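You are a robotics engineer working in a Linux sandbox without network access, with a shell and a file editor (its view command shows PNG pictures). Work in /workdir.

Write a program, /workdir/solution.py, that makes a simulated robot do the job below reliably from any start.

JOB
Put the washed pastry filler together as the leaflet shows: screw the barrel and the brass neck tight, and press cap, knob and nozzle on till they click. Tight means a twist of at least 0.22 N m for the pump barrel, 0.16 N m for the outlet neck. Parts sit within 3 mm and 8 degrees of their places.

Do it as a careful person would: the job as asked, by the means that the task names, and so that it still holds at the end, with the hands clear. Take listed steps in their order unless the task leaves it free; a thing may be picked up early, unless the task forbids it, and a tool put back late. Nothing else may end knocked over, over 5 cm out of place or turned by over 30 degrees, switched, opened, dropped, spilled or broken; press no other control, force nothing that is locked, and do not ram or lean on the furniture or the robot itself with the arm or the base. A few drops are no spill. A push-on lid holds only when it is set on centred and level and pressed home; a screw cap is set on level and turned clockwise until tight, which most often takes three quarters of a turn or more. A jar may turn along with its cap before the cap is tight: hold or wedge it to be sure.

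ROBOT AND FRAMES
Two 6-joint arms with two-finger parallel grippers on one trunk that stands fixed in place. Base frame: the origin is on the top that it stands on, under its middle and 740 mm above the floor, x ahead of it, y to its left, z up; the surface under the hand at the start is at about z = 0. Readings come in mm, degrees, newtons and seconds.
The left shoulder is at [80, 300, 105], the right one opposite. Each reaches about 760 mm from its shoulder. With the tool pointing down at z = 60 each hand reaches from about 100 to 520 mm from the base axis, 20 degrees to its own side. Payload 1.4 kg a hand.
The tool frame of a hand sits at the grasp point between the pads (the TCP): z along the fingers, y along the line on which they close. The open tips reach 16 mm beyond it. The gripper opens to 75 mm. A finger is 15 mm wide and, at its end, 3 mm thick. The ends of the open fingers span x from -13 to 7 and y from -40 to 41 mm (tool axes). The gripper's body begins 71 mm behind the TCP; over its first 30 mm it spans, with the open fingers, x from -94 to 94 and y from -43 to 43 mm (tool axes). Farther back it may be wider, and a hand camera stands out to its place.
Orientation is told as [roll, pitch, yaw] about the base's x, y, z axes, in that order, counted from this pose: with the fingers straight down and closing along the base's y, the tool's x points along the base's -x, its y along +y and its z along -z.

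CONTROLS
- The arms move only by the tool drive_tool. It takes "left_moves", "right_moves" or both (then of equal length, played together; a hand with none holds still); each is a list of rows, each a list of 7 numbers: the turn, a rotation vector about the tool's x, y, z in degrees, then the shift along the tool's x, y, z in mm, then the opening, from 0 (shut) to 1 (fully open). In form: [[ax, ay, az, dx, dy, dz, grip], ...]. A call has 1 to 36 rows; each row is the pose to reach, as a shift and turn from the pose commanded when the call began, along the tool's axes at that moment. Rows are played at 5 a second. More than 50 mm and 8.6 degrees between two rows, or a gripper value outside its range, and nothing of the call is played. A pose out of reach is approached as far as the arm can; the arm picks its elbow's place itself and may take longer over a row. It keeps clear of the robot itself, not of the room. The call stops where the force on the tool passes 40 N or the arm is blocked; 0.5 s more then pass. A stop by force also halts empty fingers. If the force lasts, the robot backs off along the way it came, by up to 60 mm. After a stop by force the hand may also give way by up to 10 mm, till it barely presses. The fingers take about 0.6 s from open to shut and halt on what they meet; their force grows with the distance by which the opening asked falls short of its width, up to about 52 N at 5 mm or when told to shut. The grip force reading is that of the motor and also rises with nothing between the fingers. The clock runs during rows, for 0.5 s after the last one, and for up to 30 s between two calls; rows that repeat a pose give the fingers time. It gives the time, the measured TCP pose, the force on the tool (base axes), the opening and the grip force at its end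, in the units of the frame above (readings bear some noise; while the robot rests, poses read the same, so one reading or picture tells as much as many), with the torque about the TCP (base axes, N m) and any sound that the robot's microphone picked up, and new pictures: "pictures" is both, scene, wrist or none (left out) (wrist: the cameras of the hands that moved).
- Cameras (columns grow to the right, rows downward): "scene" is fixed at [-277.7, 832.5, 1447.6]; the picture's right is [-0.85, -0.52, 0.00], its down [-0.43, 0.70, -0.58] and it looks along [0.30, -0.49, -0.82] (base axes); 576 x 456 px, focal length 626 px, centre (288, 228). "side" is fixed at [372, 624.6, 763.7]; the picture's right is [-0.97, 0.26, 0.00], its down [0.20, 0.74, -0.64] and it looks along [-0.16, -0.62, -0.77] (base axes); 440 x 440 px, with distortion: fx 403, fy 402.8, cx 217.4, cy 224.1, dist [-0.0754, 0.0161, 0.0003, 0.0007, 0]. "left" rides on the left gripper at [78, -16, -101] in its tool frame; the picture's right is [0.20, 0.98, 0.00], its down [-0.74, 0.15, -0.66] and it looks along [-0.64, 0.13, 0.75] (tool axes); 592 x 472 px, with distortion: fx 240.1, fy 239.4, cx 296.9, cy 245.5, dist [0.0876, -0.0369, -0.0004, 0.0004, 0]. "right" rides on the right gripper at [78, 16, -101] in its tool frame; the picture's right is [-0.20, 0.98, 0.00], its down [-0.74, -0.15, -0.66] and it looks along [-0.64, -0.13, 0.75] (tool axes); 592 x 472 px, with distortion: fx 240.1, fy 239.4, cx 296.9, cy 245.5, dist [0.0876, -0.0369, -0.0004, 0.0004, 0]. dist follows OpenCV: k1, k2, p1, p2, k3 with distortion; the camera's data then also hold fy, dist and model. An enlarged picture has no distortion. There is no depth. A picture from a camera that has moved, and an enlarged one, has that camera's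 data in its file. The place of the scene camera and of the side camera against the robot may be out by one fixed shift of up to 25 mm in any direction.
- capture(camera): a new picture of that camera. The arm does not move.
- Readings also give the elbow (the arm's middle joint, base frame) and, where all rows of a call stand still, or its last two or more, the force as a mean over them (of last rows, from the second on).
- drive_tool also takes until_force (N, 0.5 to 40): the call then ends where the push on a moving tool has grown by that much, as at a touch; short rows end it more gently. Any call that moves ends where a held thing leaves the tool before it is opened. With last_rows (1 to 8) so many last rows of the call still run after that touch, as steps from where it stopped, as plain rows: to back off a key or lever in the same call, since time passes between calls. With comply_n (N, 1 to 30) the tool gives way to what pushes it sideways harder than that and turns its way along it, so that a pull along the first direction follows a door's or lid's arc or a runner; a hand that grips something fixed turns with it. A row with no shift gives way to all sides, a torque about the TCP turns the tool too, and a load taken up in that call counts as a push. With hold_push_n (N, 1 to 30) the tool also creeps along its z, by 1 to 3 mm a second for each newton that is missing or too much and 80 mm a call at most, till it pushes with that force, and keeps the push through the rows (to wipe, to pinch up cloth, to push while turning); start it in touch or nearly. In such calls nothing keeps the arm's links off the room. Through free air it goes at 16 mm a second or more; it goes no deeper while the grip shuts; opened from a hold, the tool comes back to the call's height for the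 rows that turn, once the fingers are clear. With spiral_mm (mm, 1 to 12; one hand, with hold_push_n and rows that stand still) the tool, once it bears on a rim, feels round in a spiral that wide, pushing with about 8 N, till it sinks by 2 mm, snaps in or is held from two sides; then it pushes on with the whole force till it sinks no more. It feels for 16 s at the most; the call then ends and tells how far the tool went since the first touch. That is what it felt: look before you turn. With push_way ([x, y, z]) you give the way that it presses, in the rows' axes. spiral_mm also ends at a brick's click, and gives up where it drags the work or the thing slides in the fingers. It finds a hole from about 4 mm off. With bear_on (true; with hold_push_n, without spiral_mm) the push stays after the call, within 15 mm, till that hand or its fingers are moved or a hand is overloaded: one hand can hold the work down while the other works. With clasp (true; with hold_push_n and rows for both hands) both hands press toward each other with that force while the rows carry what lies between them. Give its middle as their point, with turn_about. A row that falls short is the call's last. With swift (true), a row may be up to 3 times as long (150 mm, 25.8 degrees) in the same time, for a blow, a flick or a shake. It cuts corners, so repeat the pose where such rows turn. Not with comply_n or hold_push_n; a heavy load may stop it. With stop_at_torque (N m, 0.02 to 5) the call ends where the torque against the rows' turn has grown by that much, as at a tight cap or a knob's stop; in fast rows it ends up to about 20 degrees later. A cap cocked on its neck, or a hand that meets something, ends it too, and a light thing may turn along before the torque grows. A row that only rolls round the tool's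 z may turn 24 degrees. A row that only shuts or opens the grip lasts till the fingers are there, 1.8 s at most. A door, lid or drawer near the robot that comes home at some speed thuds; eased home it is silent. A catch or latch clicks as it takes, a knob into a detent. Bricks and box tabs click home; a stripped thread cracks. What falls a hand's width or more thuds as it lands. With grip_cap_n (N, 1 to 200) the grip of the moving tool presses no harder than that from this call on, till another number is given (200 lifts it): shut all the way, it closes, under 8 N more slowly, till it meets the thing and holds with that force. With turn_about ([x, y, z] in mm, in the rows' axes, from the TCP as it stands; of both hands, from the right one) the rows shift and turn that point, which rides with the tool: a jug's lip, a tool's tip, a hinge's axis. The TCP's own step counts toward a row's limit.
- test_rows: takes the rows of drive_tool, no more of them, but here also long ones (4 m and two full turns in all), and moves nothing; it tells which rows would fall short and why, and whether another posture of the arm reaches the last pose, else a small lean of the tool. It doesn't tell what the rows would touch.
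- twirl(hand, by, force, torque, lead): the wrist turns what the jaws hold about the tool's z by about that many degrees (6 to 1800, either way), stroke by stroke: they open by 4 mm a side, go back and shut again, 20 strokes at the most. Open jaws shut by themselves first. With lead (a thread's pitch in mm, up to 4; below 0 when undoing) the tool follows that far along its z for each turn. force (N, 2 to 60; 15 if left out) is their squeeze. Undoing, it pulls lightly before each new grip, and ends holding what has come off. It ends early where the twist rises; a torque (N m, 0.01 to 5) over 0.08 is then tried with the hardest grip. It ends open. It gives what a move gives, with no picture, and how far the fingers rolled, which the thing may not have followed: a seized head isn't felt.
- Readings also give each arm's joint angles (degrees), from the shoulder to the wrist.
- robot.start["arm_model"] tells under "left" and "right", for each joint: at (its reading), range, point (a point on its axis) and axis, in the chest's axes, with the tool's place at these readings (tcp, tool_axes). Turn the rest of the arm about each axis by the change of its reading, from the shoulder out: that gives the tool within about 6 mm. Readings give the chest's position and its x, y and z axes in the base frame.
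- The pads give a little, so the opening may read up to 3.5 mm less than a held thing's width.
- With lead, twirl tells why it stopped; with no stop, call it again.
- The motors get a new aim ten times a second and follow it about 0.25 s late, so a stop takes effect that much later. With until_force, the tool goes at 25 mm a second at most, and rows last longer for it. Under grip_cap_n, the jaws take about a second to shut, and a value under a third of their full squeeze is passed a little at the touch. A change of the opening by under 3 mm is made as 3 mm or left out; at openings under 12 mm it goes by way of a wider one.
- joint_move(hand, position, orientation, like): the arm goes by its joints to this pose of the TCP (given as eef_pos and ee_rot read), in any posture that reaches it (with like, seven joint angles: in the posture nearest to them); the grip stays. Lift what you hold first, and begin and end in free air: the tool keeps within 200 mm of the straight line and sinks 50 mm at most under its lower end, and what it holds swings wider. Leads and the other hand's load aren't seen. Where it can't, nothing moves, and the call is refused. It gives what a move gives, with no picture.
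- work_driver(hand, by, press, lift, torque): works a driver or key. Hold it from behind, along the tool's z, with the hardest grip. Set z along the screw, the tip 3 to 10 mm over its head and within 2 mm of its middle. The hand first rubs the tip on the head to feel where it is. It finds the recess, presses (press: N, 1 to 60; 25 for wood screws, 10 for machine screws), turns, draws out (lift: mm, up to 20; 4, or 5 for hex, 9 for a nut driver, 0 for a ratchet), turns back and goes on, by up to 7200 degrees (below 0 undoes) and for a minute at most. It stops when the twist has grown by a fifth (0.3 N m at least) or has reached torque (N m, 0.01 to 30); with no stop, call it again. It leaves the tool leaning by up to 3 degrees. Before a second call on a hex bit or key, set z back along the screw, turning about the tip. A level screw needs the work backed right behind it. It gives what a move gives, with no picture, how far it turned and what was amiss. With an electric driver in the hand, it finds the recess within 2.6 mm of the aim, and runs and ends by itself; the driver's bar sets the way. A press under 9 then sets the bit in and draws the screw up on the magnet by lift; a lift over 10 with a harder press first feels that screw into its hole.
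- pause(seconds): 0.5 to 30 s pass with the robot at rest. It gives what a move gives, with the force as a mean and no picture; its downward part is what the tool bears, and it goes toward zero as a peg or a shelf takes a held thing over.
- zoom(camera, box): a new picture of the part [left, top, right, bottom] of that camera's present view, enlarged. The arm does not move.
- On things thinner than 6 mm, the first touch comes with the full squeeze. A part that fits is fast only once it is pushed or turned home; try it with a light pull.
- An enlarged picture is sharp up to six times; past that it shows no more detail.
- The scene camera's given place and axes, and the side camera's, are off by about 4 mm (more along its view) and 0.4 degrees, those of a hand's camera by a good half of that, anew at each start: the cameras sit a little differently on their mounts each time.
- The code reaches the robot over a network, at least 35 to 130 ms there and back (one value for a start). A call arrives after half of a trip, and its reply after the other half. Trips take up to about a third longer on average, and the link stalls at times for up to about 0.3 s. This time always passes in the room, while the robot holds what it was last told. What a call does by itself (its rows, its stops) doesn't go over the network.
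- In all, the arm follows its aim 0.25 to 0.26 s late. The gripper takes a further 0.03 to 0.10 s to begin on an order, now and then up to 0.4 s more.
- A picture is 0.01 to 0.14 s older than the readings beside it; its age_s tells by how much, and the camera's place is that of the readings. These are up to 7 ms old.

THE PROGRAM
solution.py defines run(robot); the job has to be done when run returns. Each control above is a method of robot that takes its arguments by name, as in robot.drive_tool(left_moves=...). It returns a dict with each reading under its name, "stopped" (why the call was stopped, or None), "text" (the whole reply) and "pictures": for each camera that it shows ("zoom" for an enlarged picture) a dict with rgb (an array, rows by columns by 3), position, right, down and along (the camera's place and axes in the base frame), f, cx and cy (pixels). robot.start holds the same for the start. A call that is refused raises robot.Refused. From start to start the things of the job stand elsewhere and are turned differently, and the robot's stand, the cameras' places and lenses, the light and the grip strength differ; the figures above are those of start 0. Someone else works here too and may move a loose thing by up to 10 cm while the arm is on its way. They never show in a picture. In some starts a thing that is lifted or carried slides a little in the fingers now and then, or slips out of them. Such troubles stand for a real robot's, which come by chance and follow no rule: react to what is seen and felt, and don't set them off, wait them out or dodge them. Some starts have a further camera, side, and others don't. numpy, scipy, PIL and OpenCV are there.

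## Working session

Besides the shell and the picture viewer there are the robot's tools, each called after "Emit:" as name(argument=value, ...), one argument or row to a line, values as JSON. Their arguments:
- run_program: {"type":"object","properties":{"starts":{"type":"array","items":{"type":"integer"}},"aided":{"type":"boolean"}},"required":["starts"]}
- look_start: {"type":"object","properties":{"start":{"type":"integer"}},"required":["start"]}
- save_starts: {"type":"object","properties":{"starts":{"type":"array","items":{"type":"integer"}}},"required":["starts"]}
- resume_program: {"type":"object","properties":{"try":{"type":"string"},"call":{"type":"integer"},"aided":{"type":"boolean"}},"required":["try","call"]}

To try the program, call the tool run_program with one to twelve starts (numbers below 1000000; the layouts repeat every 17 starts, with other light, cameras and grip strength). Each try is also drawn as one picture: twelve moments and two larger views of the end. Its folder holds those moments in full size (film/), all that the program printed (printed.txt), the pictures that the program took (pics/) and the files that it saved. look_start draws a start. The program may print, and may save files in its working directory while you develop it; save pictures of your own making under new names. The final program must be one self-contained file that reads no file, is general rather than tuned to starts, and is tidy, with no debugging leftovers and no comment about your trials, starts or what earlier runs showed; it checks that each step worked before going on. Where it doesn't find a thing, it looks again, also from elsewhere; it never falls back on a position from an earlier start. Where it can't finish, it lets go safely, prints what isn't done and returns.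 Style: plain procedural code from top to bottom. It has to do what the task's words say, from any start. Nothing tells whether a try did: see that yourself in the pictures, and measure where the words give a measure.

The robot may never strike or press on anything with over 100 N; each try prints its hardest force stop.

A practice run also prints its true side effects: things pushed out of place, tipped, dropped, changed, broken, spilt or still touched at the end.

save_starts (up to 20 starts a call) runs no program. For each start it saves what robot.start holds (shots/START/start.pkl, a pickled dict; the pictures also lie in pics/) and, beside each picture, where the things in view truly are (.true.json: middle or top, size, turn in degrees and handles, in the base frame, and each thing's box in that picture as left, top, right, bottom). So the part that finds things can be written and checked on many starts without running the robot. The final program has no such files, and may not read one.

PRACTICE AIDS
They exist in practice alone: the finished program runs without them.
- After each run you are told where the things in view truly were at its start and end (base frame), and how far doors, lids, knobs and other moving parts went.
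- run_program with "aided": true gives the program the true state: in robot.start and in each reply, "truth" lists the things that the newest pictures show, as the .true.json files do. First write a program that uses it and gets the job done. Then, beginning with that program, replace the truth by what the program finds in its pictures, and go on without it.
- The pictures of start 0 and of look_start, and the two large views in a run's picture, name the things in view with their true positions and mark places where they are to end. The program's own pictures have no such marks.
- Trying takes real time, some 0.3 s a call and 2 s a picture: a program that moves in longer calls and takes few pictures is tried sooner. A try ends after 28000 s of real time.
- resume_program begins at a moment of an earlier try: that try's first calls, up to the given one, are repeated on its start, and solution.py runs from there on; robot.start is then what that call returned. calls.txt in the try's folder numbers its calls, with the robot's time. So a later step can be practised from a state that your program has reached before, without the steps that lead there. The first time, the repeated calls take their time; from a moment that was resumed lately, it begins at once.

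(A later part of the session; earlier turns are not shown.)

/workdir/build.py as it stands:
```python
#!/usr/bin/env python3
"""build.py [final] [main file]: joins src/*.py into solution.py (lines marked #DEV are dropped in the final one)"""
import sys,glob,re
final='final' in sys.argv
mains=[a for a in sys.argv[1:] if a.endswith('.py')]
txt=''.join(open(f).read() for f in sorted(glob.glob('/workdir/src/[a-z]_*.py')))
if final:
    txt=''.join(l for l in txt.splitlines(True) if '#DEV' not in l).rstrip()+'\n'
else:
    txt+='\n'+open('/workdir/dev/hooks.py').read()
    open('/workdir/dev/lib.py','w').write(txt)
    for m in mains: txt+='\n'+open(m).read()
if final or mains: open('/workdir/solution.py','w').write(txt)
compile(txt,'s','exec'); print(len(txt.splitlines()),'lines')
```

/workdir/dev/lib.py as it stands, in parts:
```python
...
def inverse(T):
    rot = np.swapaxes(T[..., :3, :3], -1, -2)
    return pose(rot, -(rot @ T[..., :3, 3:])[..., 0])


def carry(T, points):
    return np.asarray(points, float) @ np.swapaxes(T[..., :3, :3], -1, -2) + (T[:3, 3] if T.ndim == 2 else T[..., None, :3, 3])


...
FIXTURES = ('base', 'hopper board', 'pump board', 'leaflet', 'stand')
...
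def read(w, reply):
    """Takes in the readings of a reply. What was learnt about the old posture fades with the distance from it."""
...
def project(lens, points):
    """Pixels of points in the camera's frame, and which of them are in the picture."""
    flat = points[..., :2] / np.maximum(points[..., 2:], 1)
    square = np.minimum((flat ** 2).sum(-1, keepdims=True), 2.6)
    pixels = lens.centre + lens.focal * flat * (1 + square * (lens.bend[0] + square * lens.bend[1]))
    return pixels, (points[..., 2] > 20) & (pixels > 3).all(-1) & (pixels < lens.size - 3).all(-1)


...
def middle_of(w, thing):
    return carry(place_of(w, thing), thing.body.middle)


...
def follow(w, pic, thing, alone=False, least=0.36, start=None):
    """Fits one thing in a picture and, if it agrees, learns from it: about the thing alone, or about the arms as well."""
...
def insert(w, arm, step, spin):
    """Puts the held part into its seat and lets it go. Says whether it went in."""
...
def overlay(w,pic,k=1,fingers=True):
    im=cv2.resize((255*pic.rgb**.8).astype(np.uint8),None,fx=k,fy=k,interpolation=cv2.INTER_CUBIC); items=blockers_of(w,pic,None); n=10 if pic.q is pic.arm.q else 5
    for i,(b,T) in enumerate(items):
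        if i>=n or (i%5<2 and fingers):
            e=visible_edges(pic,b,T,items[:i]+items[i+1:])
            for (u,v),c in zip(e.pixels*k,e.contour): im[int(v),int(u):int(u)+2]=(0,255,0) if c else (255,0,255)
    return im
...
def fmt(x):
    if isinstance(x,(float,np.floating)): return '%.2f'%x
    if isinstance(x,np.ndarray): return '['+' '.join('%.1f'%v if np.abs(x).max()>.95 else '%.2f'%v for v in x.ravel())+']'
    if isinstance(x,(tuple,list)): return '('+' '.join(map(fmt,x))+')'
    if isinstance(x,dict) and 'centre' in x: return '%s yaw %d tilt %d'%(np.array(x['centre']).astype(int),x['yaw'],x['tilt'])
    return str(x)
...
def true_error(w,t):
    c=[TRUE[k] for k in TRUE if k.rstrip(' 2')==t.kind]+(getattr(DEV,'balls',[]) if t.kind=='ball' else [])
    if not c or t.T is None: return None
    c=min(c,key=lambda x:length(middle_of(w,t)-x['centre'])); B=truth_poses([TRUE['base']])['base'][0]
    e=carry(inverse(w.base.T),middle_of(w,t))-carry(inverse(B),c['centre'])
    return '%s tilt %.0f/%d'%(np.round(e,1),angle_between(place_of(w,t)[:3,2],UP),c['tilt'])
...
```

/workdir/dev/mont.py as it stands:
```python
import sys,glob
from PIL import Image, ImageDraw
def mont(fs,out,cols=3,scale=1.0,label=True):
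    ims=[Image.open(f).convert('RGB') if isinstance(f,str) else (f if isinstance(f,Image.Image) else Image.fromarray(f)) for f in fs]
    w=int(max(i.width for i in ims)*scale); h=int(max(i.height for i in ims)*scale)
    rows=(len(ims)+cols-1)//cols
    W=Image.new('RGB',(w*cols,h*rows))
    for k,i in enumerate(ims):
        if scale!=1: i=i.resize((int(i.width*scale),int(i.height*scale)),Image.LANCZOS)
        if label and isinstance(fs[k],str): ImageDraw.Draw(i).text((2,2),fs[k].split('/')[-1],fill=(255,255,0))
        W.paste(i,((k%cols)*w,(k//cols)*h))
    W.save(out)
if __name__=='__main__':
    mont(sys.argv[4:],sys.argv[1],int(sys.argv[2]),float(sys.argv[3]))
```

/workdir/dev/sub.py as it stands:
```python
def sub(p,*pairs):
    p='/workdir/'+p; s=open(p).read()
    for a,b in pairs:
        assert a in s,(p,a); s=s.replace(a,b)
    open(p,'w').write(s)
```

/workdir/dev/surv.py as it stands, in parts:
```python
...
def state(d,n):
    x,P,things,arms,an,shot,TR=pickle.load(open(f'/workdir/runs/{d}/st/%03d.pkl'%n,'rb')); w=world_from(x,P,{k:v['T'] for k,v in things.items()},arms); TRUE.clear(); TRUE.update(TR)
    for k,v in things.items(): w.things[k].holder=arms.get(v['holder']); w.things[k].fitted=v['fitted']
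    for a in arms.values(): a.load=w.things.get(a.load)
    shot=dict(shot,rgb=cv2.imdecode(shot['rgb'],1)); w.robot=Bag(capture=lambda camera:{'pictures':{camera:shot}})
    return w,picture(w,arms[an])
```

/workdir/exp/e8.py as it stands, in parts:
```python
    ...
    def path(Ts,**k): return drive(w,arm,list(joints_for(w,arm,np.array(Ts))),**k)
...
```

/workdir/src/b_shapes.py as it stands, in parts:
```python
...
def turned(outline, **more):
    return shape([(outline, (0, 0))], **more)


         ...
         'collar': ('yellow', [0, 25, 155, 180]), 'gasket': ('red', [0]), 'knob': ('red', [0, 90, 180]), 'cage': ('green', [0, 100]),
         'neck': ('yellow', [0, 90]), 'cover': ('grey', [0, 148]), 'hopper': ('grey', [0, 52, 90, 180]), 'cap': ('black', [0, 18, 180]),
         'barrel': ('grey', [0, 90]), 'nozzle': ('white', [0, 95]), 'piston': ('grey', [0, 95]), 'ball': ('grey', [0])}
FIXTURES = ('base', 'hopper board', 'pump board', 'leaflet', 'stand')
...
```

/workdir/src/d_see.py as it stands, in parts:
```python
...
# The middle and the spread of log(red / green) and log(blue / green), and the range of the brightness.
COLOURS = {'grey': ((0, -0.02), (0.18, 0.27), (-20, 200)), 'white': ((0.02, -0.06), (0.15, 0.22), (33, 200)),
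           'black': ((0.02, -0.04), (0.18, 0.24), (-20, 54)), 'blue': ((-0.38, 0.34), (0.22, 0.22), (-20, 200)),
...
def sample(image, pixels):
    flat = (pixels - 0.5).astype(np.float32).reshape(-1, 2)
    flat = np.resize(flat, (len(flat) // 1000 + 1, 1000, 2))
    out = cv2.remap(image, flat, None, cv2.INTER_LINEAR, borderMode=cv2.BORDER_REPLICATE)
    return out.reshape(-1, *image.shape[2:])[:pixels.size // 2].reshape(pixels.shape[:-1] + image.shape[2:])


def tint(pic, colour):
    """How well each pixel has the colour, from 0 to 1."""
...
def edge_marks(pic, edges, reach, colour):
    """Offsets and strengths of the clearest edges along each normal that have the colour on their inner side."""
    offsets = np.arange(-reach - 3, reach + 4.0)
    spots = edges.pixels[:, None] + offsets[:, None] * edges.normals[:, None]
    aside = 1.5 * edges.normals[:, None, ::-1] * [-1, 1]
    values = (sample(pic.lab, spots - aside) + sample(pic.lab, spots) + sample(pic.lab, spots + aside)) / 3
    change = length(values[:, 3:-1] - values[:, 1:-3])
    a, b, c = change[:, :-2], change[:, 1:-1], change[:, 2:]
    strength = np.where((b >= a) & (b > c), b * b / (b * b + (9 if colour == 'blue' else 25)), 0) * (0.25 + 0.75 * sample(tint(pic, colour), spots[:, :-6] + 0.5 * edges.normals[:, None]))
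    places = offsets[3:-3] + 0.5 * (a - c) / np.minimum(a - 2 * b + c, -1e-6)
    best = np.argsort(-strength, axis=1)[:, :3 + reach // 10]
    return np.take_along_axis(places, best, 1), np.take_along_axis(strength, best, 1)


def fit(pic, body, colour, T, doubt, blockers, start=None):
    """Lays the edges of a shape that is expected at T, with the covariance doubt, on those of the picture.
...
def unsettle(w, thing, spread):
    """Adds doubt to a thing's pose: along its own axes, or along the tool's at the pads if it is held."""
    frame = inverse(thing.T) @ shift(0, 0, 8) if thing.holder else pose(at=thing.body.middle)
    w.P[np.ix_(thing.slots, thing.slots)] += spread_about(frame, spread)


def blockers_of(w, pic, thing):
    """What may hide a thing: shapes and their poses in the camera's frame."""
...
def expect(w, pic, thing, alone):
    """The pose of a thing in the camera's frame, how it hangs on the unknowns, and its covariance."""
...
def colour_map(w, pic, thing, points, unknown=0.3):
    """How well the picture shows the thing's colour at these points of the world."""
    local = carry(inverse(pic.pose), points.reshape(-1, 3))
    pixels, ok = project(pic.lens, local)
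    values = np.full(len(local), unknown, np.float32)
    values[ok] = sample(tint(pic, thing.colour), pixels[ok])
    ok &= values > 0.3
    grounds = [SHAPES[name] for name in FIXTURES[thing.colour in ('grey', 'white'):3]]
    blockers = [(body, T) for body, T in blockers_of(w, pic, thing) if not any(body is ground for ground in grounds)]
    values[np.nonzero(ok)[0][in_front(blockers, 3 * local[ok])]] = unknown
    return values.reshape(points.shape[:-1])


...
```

View /workdir/runs/022_start3/film.png

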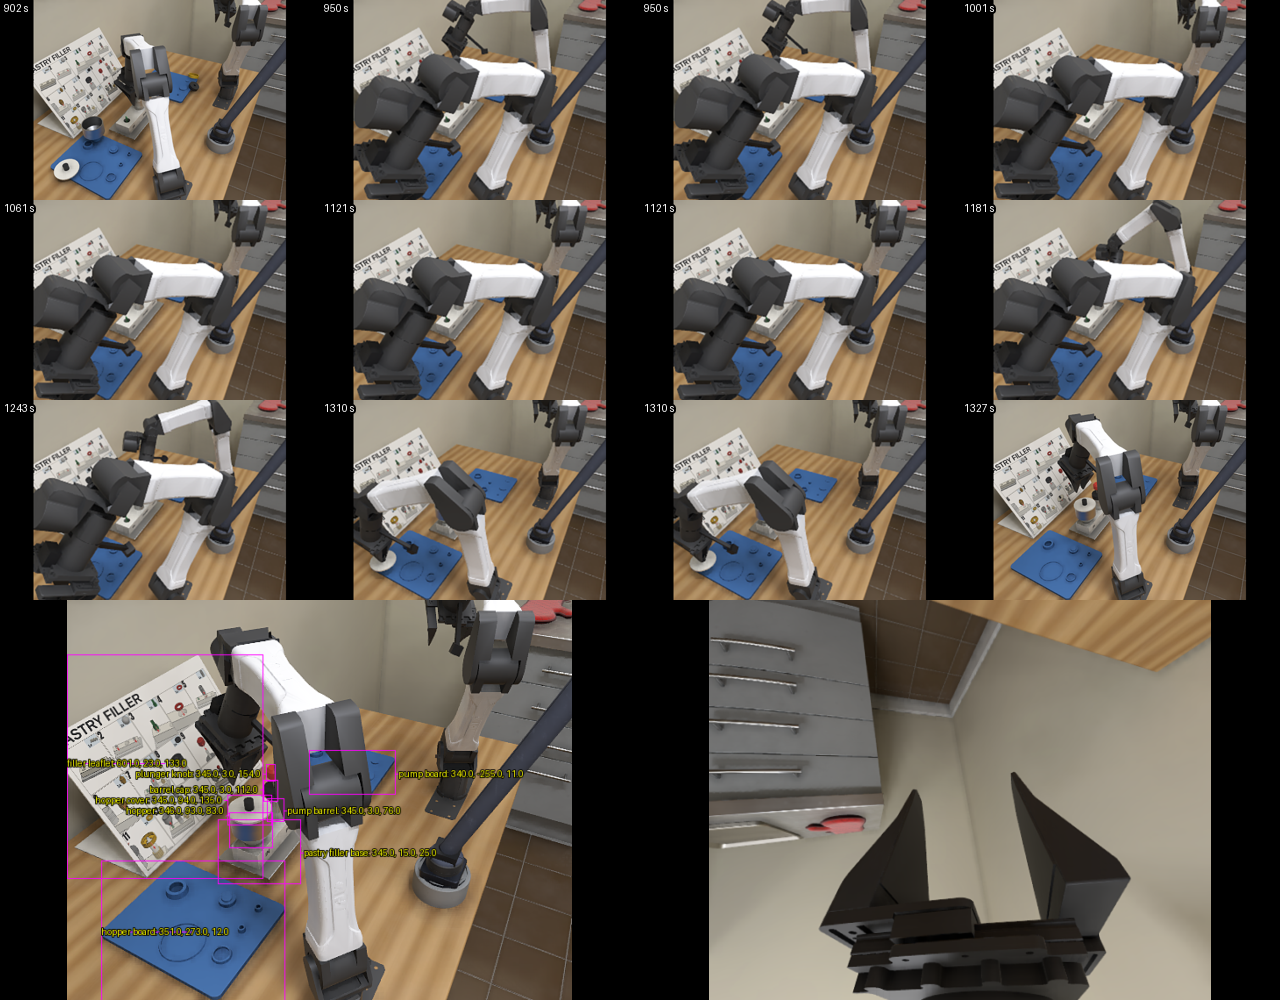

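```bash
cd /workdir && cd runs/014_start3/ov && python3 /workdir/dev/mont.py /tmp/m.jpg 3 0.7 098_ball.jpg 135_ball_2.jpg 170_cage.jpg 205_gasket.jpg 088_ball.jpg 069_ball.jpg; grep -n "cage" ../log.txt | sed 's/np.float64//g' | cut -c1-200 | tail -8
```

```text
94:[147|237]   see cage ((0.69), (0.9), (2.0), array([-0.5, -0. , -0. ,  0.3, -0.2, -0.1])) ['hopper board'] [-0.2  1.   0.2] tilt 1/0
98:[150|240]   close cage [-0.86  2.35  0.57 -0.45  0.35 -0.56]
100:[153|245]   see cage ((0.78), (0.63), (0.4), array([-0.1,  0.3,  0.7,  0.3,  1.2,  0.5])) ['hopper board'] [-0.7  0.1  0.2] tilt 1/1
104:[158|256]   see cage ((0.68), (0.62), (0.3), array([-0.2, -0.1, -0. , -0.2,  0.7,  0.3])) ['base', 'hopper board'] [0.2 0.8 0.8] tilt 1/0
107:[160|258]   see cage ((0.66), (0.62), (0.2), array([ 0.1, -0.1,  0.1, -0.3, -0.1,  0.1])) ['base', 'hopper board'] [0.6 0.4 0.6] tilt 0/0
115:[166|268]   true {'name': 'valve cage', 'centre': [342.0, 95.0, 73.0], 'size': [24.0, 24.0, 46.0], 'yaw': -31.0, 'tilt': 1, 'foot_top_z': [50.0, 96.0]} 
116:[170|273]   see cage ((0.19), (0.81), (5.6), array([-0.4,  1.5, -0.3,  1.2,  0.1,  4.5])) ['base', 'hopper board'] [ -3.   -9.  -18.9] tilt 0/38
117:[170|273]   true {'name': 'valve cage', 'centre': [354.0, 90.0, 64.0], 'size': [24.0, 24.0, 46.0], 'yaw': -25.0, 'tilt': 38, 'foot_top_z': [38.0, 91.0]} 
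```

View /tmp/m.jpg

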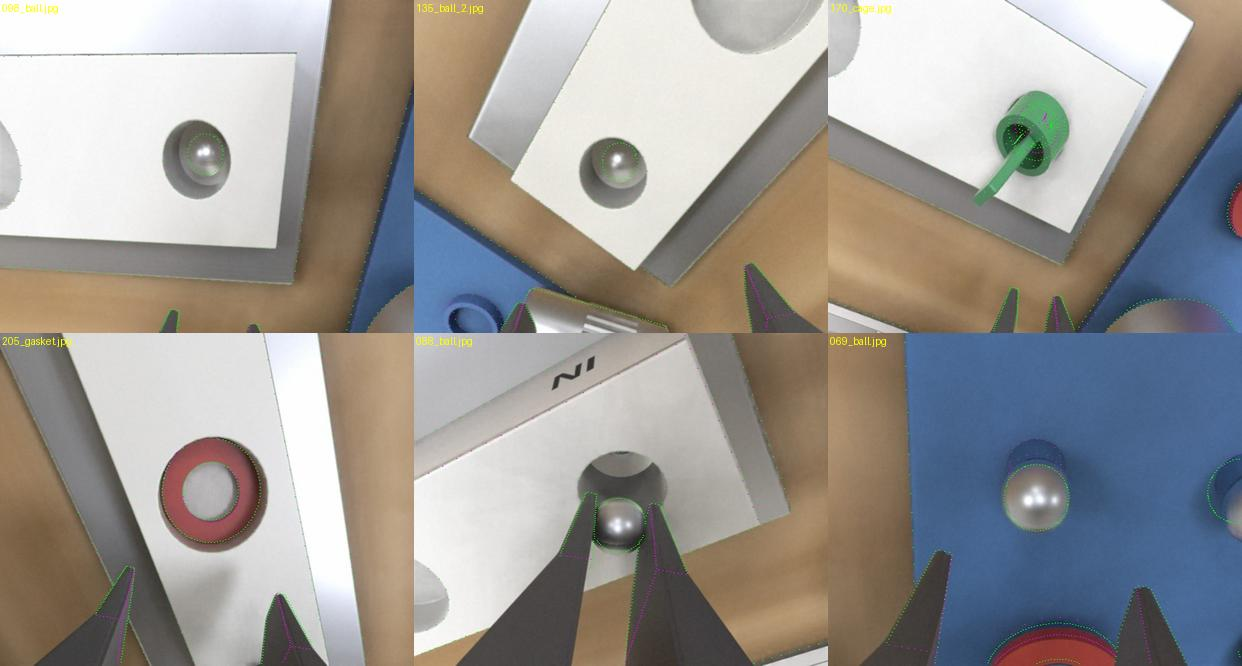

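```bash
cd /workdir && cat dev/surv.py; cat > /tmp/t30.py <<'EOF'
import sys,glob,re; sys.path.insert(0,'/workdir/dev')
exec(open('/workdir/dev/surv.py').read())
EOF
ls runs/019_start3/ov | tr '\n' ' '
```

```text
from lib import *
from mont import mont
import glob
def world_from(x,P,things,arms):
    w=Bag(robot=None,arms=arms,things={},x=x,P=P)
    for i,name in enumerate(NAMES):
        kind=name.rstrip(' 2'); w.things[name]=Bag(name=name,kind=kind,body=SHAPES[kind],colour=LOOKS[kind][0],slots=np.arange(6)+72+6*i,T=things.get(name),holder=None,fitted=False)
    w.base=w.things['base']; w.things['stand'].T=np.eye(4)
    n=72+6*len(NAMES); w.x=np.r_[x,np.zeros(n-len(x))]; w.P=np.pad(P,(0,n-len(P))); return w
def survey_of(d):
    x,P,things,arms,pics,TR=pickle.load(open(f'/workdir/runs/{d}/survey.pkl','rb')); w=world_from(x,P,things,arms); TRUE.clear(); TRUE.update(TR)
    for p in pics:
        p.rgb=cv2.imdecode(p.png,1).astype(np.float32)/255; p.lab=cv2.cvtColor(p.rgb,cv2.COLOR_RGB2Lab); p.tints={}; l=np.log(p.rgb+.02); p.chroma=(l[...,::2]-l[...,1:2]-getattr(p,'cast',0)).astype(np.float16); p.arm=arms[p.arm]; p.q=p.q.copy()
    w.pics=pics; return w
def state(d,n):
    x,P,things,arms,an,shot,TR=pickle.load(open(f'/workdir/runs/{d}/st/%03d.pkl'%n,'rb')); w=world_from(x,P,{k:v['T'] for k,v in things.items()},arms); TRUE.clear(); TRUE.update(TR)
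    for k,v in things.items(): w.things[k].holder=arms.get(v['holder']); w.things[k].fitted=v['fitted']
    for a in arms.values(): a.load=w.things.get(a.load)
    shot=dict(shot,rgb=cv2.imdecode(shot['rgb'],1)); w.robot=Bag(capture=lambda camera:{'pictures':{camera:shot}})
    return w,picture(w,arms[an])
201_barrel_i0.jpg 201_barrel_i1.jpg 204_barrel.jpg 207_barrel.jpg 211_barrel.jpg 213_barrel.jpg 223_barrel_i0.jpg 223_barrel_i1.jpg 233_barrel_i0.jpg 233_barrel_i1.jpg 237_barrel.jpg 243_barrel_i0.jpg 243_barrel_i1.jpg 247_barrel.jpg 251_barrel.jpg 258_barrel.jpg 264_barrel.jpg 269_barrel.jpg 273_in.jpg 277_barrel.jpg 280_barrel.jpg 287_turn.jpg 289_turn.jpg 291_turn.jpg 299_turn.jpg 301_turn.jpg 303_turn.jpg 310_turn.jpg 312_turn.jpg 314_turn.jpg 320_turn.jpg 322_turn.jpg 324_turn.jpg 331_turn.jpg 333_turn.jpg 335_turn.jpg 344_turn.jpg 346_turn.jpg 348_turn.jpg 357_turn.jpg 359_turn.jpg 361_turn.jpg 369_turn.jpg 371_turn.jpg 373_turn.jpg 378_barrel.jpg 383_neck_i0.jpg 383_neck_i1.jpg 386_neck.jpg 389_neck.jpg 393_neck.jpg 399_neck.jpg 404_neck.jpg 411_in.jpg 415_neck.jpg 418_neck.jpg 425_turn.jpg 427_turn.jpg 429_turn.jpg 436_turn.jpg 438_turn.jpg 440_turn.jpg 447_turn.jpg 449_turn.jpg 451_turn.jpg 457_turn.jpg 459_turn.jpg 461_turn.jpg 467_turn.jpg 469_turn.jpg 471_turn.jpg 478_turn.jpg 480_turn.jpg 482_turn.jpg 489_turn.jpg 491_turn.jpg 493_turn.jpg 500_turn.jpg 502_turn.jpg 504_turn.jpg 509_neck.jpg 
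```

```bash
cd /workdir && cd runs/019_start3/ov && python3 /workdir/dev/mont.py /tmp/m.jpg 3 0.7 223_barrel_i0.jpg 223_barrel_i1.jpg 237_barrel.jpg 213_barrel.jpg 277_barrel.jpg 378_barrel.jpg
```

```text
(no output)
```

View /tmp/m.jpg

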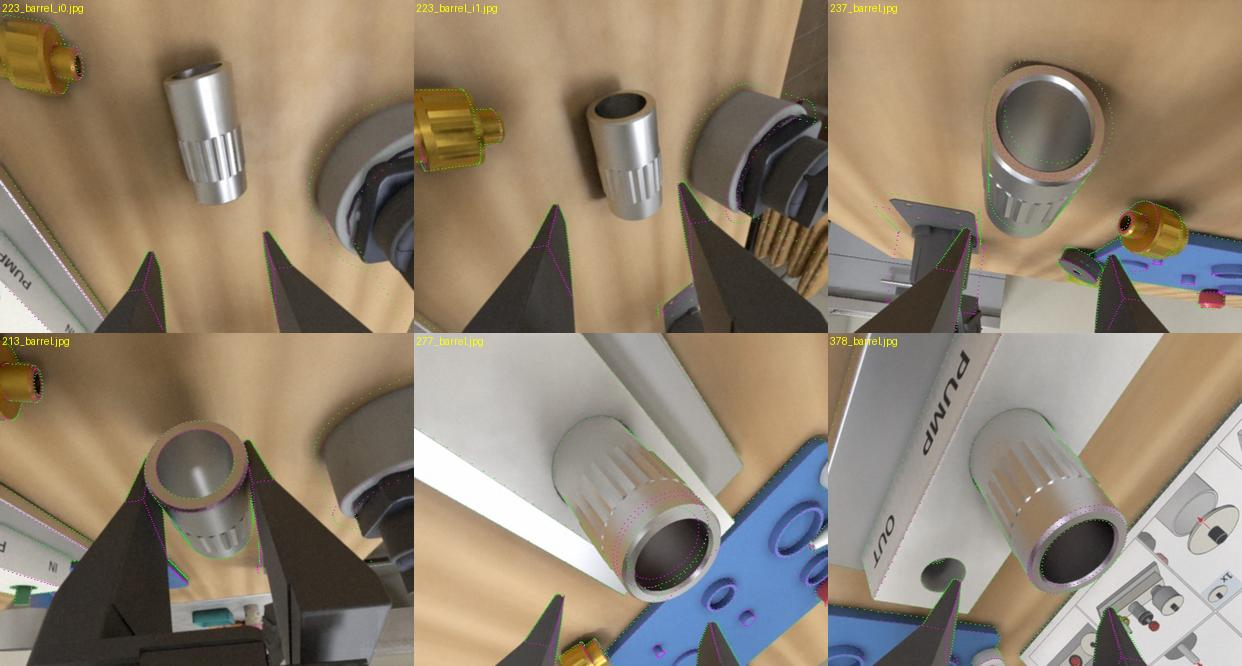

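```bash
cd /workdir && python3 build.py && cat > /tmp/t31.py <<'EOF'
import sys; sys.path.insert(0,'/workdir/dev')
from surv import *
import lib
# zoomed crops to see the barrel's true outline
outs=[]
for d,n in (('019_start3',237),('019_start3',378),('019_start3',264),('019_start3',247),('019_start3',221),('021_start3',597)):
    w,p=state(d,n); t=w.things['barrel']
    for m in FIXTURES[:3]: follow(w,p,w.things[m])
    f=follow(w,p,t,least=0.1)
    at=project(p.lens,carry(inverse(p.pose),[middle_of(w,t)]))[0][0]
    im=overlay(w,p,2); u,v=(2*at).astype(int); im=np.pad(im,((320,320),(320,320),(0,0)))[v:v+640,u:u+640]
    cv2.imwrite('/tmp/b_%d.jpg'%n,im[...,::-1]); outs.append('/tmp/b_%d.jpg'%n); print(n,fmt((f.match,f.step)),true_error(w,t))
import os; os.system('python3 /workdir/dev/mont.py /tmp/m.jpg 3 0.8 '+' '.join(outs))
EOF
export OMP_NUM_THREADS=1 OPENBLAS_NUM_THREADS=1; python3 /tmp/t31.py
```

```text
1675 lines
237 (0.26 [3.8 -1.6 -0.9 -0.2 -1.2 0.1]) [-0.1 -0.   0.6] tilt 90/90
378 (0.43 [-0.57 -0.01 0.33 -0.09 0.94 0.01]) [-0.4  0.1  0.1] tilt 1/0
264 (0.51 [-0.11 -0.16 0.08 -0.11 0.03 -0.03]) [-0.9  1.  -0.8] tilt 0/0
247 (0.30 [1.0 0.9 -0.2 1.2 2.2 0.1]) [ 1.2 -0.4  2. ] tilt 87/90
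221 (0.21 [1.7 0.1 0.9 -0.3 -0.9 -0.0]) [ 0.   1.5 -0.1] tilt 89/90
597 (0.34 [0.17 -0.21 -0.33 -0.10 -0.20 -0.00]) [ 0.  -0.1 -0.1] tilt 0/0
```

View /tmp/m.jpg

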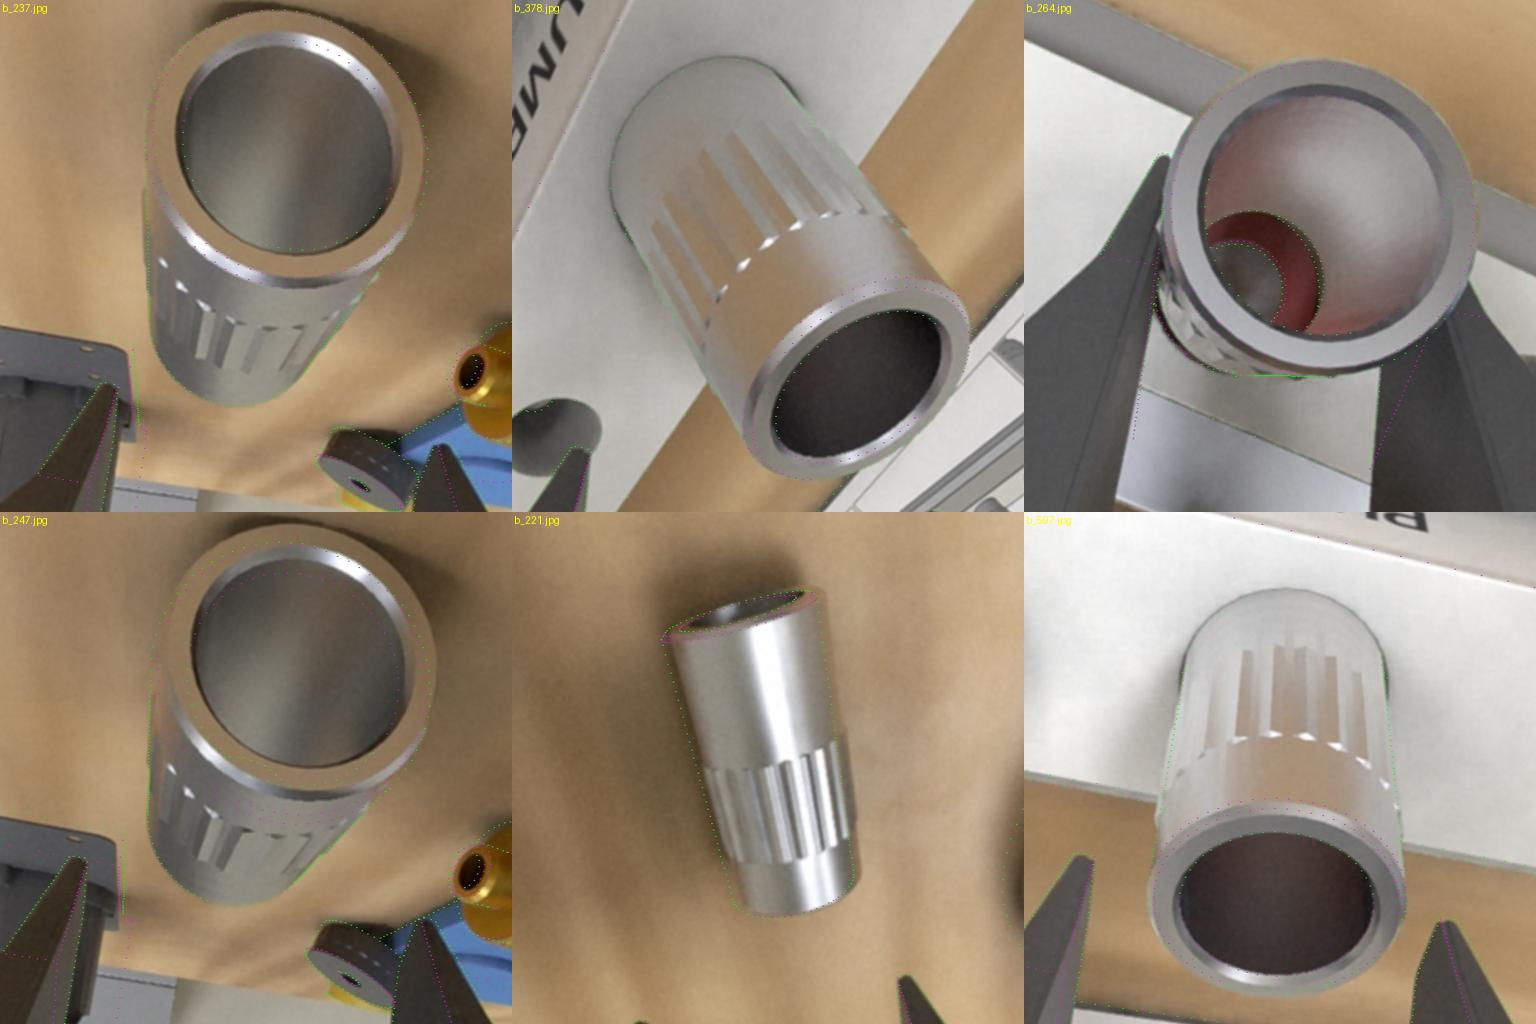

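```bash
cd /workdir && python3 - <<'EOF'
import sys; sys.path.insert(0,'dev')
from sub import sub
sub('src/d_see.py',
("""    strength = np.where((b >= a) & (b > c), b * b / (b * b + (9 if colour == 'blue' else 25)), 0) * (0.25 + 0.75 * sample(tint(pic, colour), spots[:, :-6] + 0.5 * edges.normals[:, None]))
""","""    strength = np.where((b >= a) & (b > c), b * b / (b * b + (9 if colour in ('blue', 'steel') else 25)), 0)
    strength *= np.maximum(0.25 + 0.75 * sample(tint(pic, colour), spots[:, :-6] + 0.5 * edges.normals[:, None]), 0.7 * (colour == 'steel'))
"""),
("COLOURS = {'grey': ((0, -0.02), (0.18, 0.27), (-20, 200)), 'white'","COLOURS = {'grey': ((0, -0.02), (0.18, 0.27), (-20, 200)), 'steel': ((0, -0.02), (0.18, 0.27), (-20, 200)),\n           'white'"),
("thing.colour in ('grey', 'white')","thing.colour in ('grey', 'steel', 'white')"))
sub('src/b_shapes.py',("'barrel': ('grey'","'barrel': ('steel'"),("'hopper': ('grey'","'hopper': ('steel'"))
EOF
python3 build.py; cat > /tmp/t32.py <<'EOF'
import sys; sys.path.insert(0,'/workdir/dev')
from surv import *
kind=sys.argv[1]
MODELS={
'barrel':(lambda R,b,ct,ci,cb,cj,L:[(b+cj,0),(R-cb,0),(R,cb),(R,L-ct),(R-ct,L),(b+ci,L),(b,L-ci),(b,cj)],[20,15,1.2,1.,1,.6,75],
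  [('019_start3',n) for n in (199,201,204,207,211,213,221,223,237,247,251,258,264,269,378)]+[('021_start3',597)]),
'nozzle':(lambda b,R,h,r,L,bt:[(b,0),(R,0),(R,h),(r,L),(bt,L),(4,13),(b,13)],[8.1,11.5,20,4.1,55,2],[('022_start3',n) for n in (757,759,762,766,772,776,789,813,815)]),
'cover':(lambda r,h,R,H,k,L:[(0,0),(r,0),(r,h),(R,h),(R,H),(k,H),(k,L),(0,L)],[33.5,6,40,10,9,29.5],[('022_start3',n) for n in (882,884,887,890,894,897,908,910)]),
'hopper':(lambda s,sh,r,h1,R,h2,L,b:[(9,0),(s,0),(s,sh),(r,sh),(r,h1),(R,h2),(R,L),(b,L),(b,h2),(9,h1)],[11.8,10,19,18,37.9,44,88,34.6],[('022_start3',n) for n in (851,853,856,859,863,868,870,878,880)]),
'piston':(lambda R,h,r,L,c:[(0,0),(R,0),(R,h),(r,h),(r,L-c),(r-c,L),(0,L)],[14.4,13.7,4.95,114.2,1.2],[('021_start3',n) for n in (618,620,623,628,633,637,640)]+[('022_start3',n) for n in (657,660)]),
'knob':(lambda r,R,a,b,r2,L:[(5.2,0),(r,0),(R,a),(R,b),(r2,L),(0,L),(0,14),(5.2,14)],[11,16,6,20,11,25],[('022_start3',n) for n in (712,714,717,720,724,727,751,754)]),
'neck':(lambda s,h,R,H,r,L,b:[(b,0),(s,0),(s,h),(R,h),(R,H),(r,H),(r,L-1),(r-1.1,L),(b,L)],[11.8,11,16,33,7.7,45,4.7],[('019_start3',n) for n in (381,383,386,389,393,399,404,509)]),
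}
f,p,L=MODELS[kind]; p=np.array(p,float); S=[]
for d,n in L:
    try: w,pic=state(d,n)
    except FileNotFoundError: print('no',n); continue
    t=w.things[kind]
    for m in FIXTURES[:3]: follow(w,pic,w.things[m])
    unsettle(w,t,[.5,.5,.5,.5,.5,.5]); T,A,doubt=expect(w,pic,t,False); S.append((n,pic,T,doubt,blockers_of(w,pic,t),t.colour))
def score(p,show=False):
    b=turned(f(*p)); r=[fit(pic,b,c,T,doubt,bl) for n,pic,T,doubt,bl,c in S]
    if show: print([(s[0],round(float(x.match),2)) for s,x in zip(S,r) if x])
    return np.mean([x.match for x in r if x])
best=score(p,True); print(best)
for st in (.4,.2):
    for i in range(len(p)):
        for sg in (1,-1):
            moved=False
            for _ in range(4):
                q=p.copy(); q[i]+=sg*st
                if q[i]<0.05: break
                s=score(q)
                if s>best+.001: best,p,moved=s,q,True
                else: break
            if moved: break
    print(kind,p,best)
score(p,True)
EOF
export OMP_NUM_THREADS=1 OPENBLAS_NUM_THREADS=1; (for k in barrel knob neck; do python3 /tmp/t32.py $k; done > /tmp/o1 2>&1 &  for k in nozzle cover hopper piston; do python3 /tmp/t32.py $k; done > /tmp/o2 2>&1; wait); cat /tmp/o1 /tmp/o2
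```

```text
1677 lines
[(199, 0.54), (201, 0.47), (204, 0.44), (207, 0.44), (211, 0.46), (213, 0.41), (221, 0.44), (223, 0.44), (237, 0.52), (247, 0.52), (251, 0.42), (258, 0.55), (264, 0.64), (269, 0.65), (378, 0.59), (597, 0.56)]
0.5055543785119493
barrel [20.  15.   1.2  1.   1.   0.2 75. ] 0.5282839209555745
barrel [20.2 15.   1.   1.2  1.   0.2 75. ] 0.5366706701028454
[(199, 0.53), (201, 0.49), (204, 0.55), (207, 0.53), (211, 0.55), (213, 0.5), (221, 0.47), (223, 0.45), (237, 0.52), (247, 0.53), (251, 0.41), (258, 0.56), (264, 0.66), (269, 0.66), (378, 0.59), (597, 0.57)]
[(712, 0.66), (714, 0.79), (717, 0.74), (720, 0.64), (724, 0.51), (727, 0.57), (751, 0.75), (754, 0.78)]
0.6804352804240521
knob [11. 16.  6. 20. 11. 25.] 0.6804352804240521
knob [11. 16.  6. 20. 11. 25.] 0.6804352804240521
[(712, 0.66), (714, 0.79), (717, 0.74), (720, 0.64), (724, 0.51), (727, 0.57), (751, 0.75), (754, 0.78)]
[(381, 0.48), (383, 0.53), (386, 0.57), (389, 0.58), (393, 0.64), (399, 0.53), (404, 0.51), (509, 0.56)]
0.5496323273280913
neck [11.8 11.  16.  33.   8.1 45.   4.7] 0.5606566411696786
neck [12.  11.  16.  33.   8.1 45.   4.7] 0.5619605037460091
[(381, 0.46), (383, 0.56), (386, 0.57), (389, 0.59), (393, 0.61), (399, 0.56), (404, 0.55), (509, 0.59)]
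[(757, 0.9), (759, 0.73), (762, 0.7), (766, 0.59), (772, 0.43), (776, 0.41), (789, 0.41), (813, 0.4), (815, 0.62)]
0.5765986233952529
nozzle [ 8.1 11.5 20.   4.1 55.   2. ] 0.5765986233952529
nozzle [ 8.1 11.5 20.   4.3 54.8  2. ] 0.5812630418064278
[(757, 0.9), (759, 0.73), (762, 0.71), (766, 0.58), (772, 0.43), (776, 0.41), (789, 0.43), (813, 0.42), (815, 0.63)]
[(882, 0.91), (884, 0.84), (887, 0.85), (890, 0.84), (894, 0.81), (897, 0.7), (908, 0.67), (910, 0.71)]
0.7918041645748347
cover [33.5  6.  40.8 10.   9.  29.5] 0.8197934530169708
cover [33.5  5.8 40.8 10.   9.  29.5] 0.8222612275087908
[(882, 0.92), (884, 0.88), (887, 0.9), (890, 0.88), (894, 0.83), (897, 0.7), (908, 0.72), (910, 0.74)]
[(851, 0.73), (853, 0.77), (856, 0.69), (859, 0.61), (863, 0.56), (868, 0.56), (870, 0.57), (878, 0.8), (880, 0.69)]
0.6641192842664988
hopper [11.  10.8 19.  18.  37.9 44.  88.  34.6] 0.6838194184454397
hopper [11.  11.  19.  18.  37.9 44.  88.  34.6] 0.68529575631815
[(851, 0.73), (853, 0.79), (856, 0.71), (859, 0.64), (863, 0.6), (868, 0.6), (870, 0.61), (878, 0.79), (880, 0.69)]
[(618, 0.58), (620, 0.57), (623, 0.52), (628, 0.48), (633, 0.47), (637, 0.55), (640, 0.61), (657, 0.46), (660, 0.42)]
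0.5178324711987007
piston [ 14.4   12.5    4.95 114.2    1.6 ] 0.5685049467968982
piston [ 14.4   12.5    4.95 114.2    1.6 ] 0.5685049467968982
[(618, 0.59), (620, 0.62), (623, 0.59), (628, 0.54), (633, 0.54), (637, 0.62), (640, 0.67), (657, 0.5), (660, 0.46)]
```

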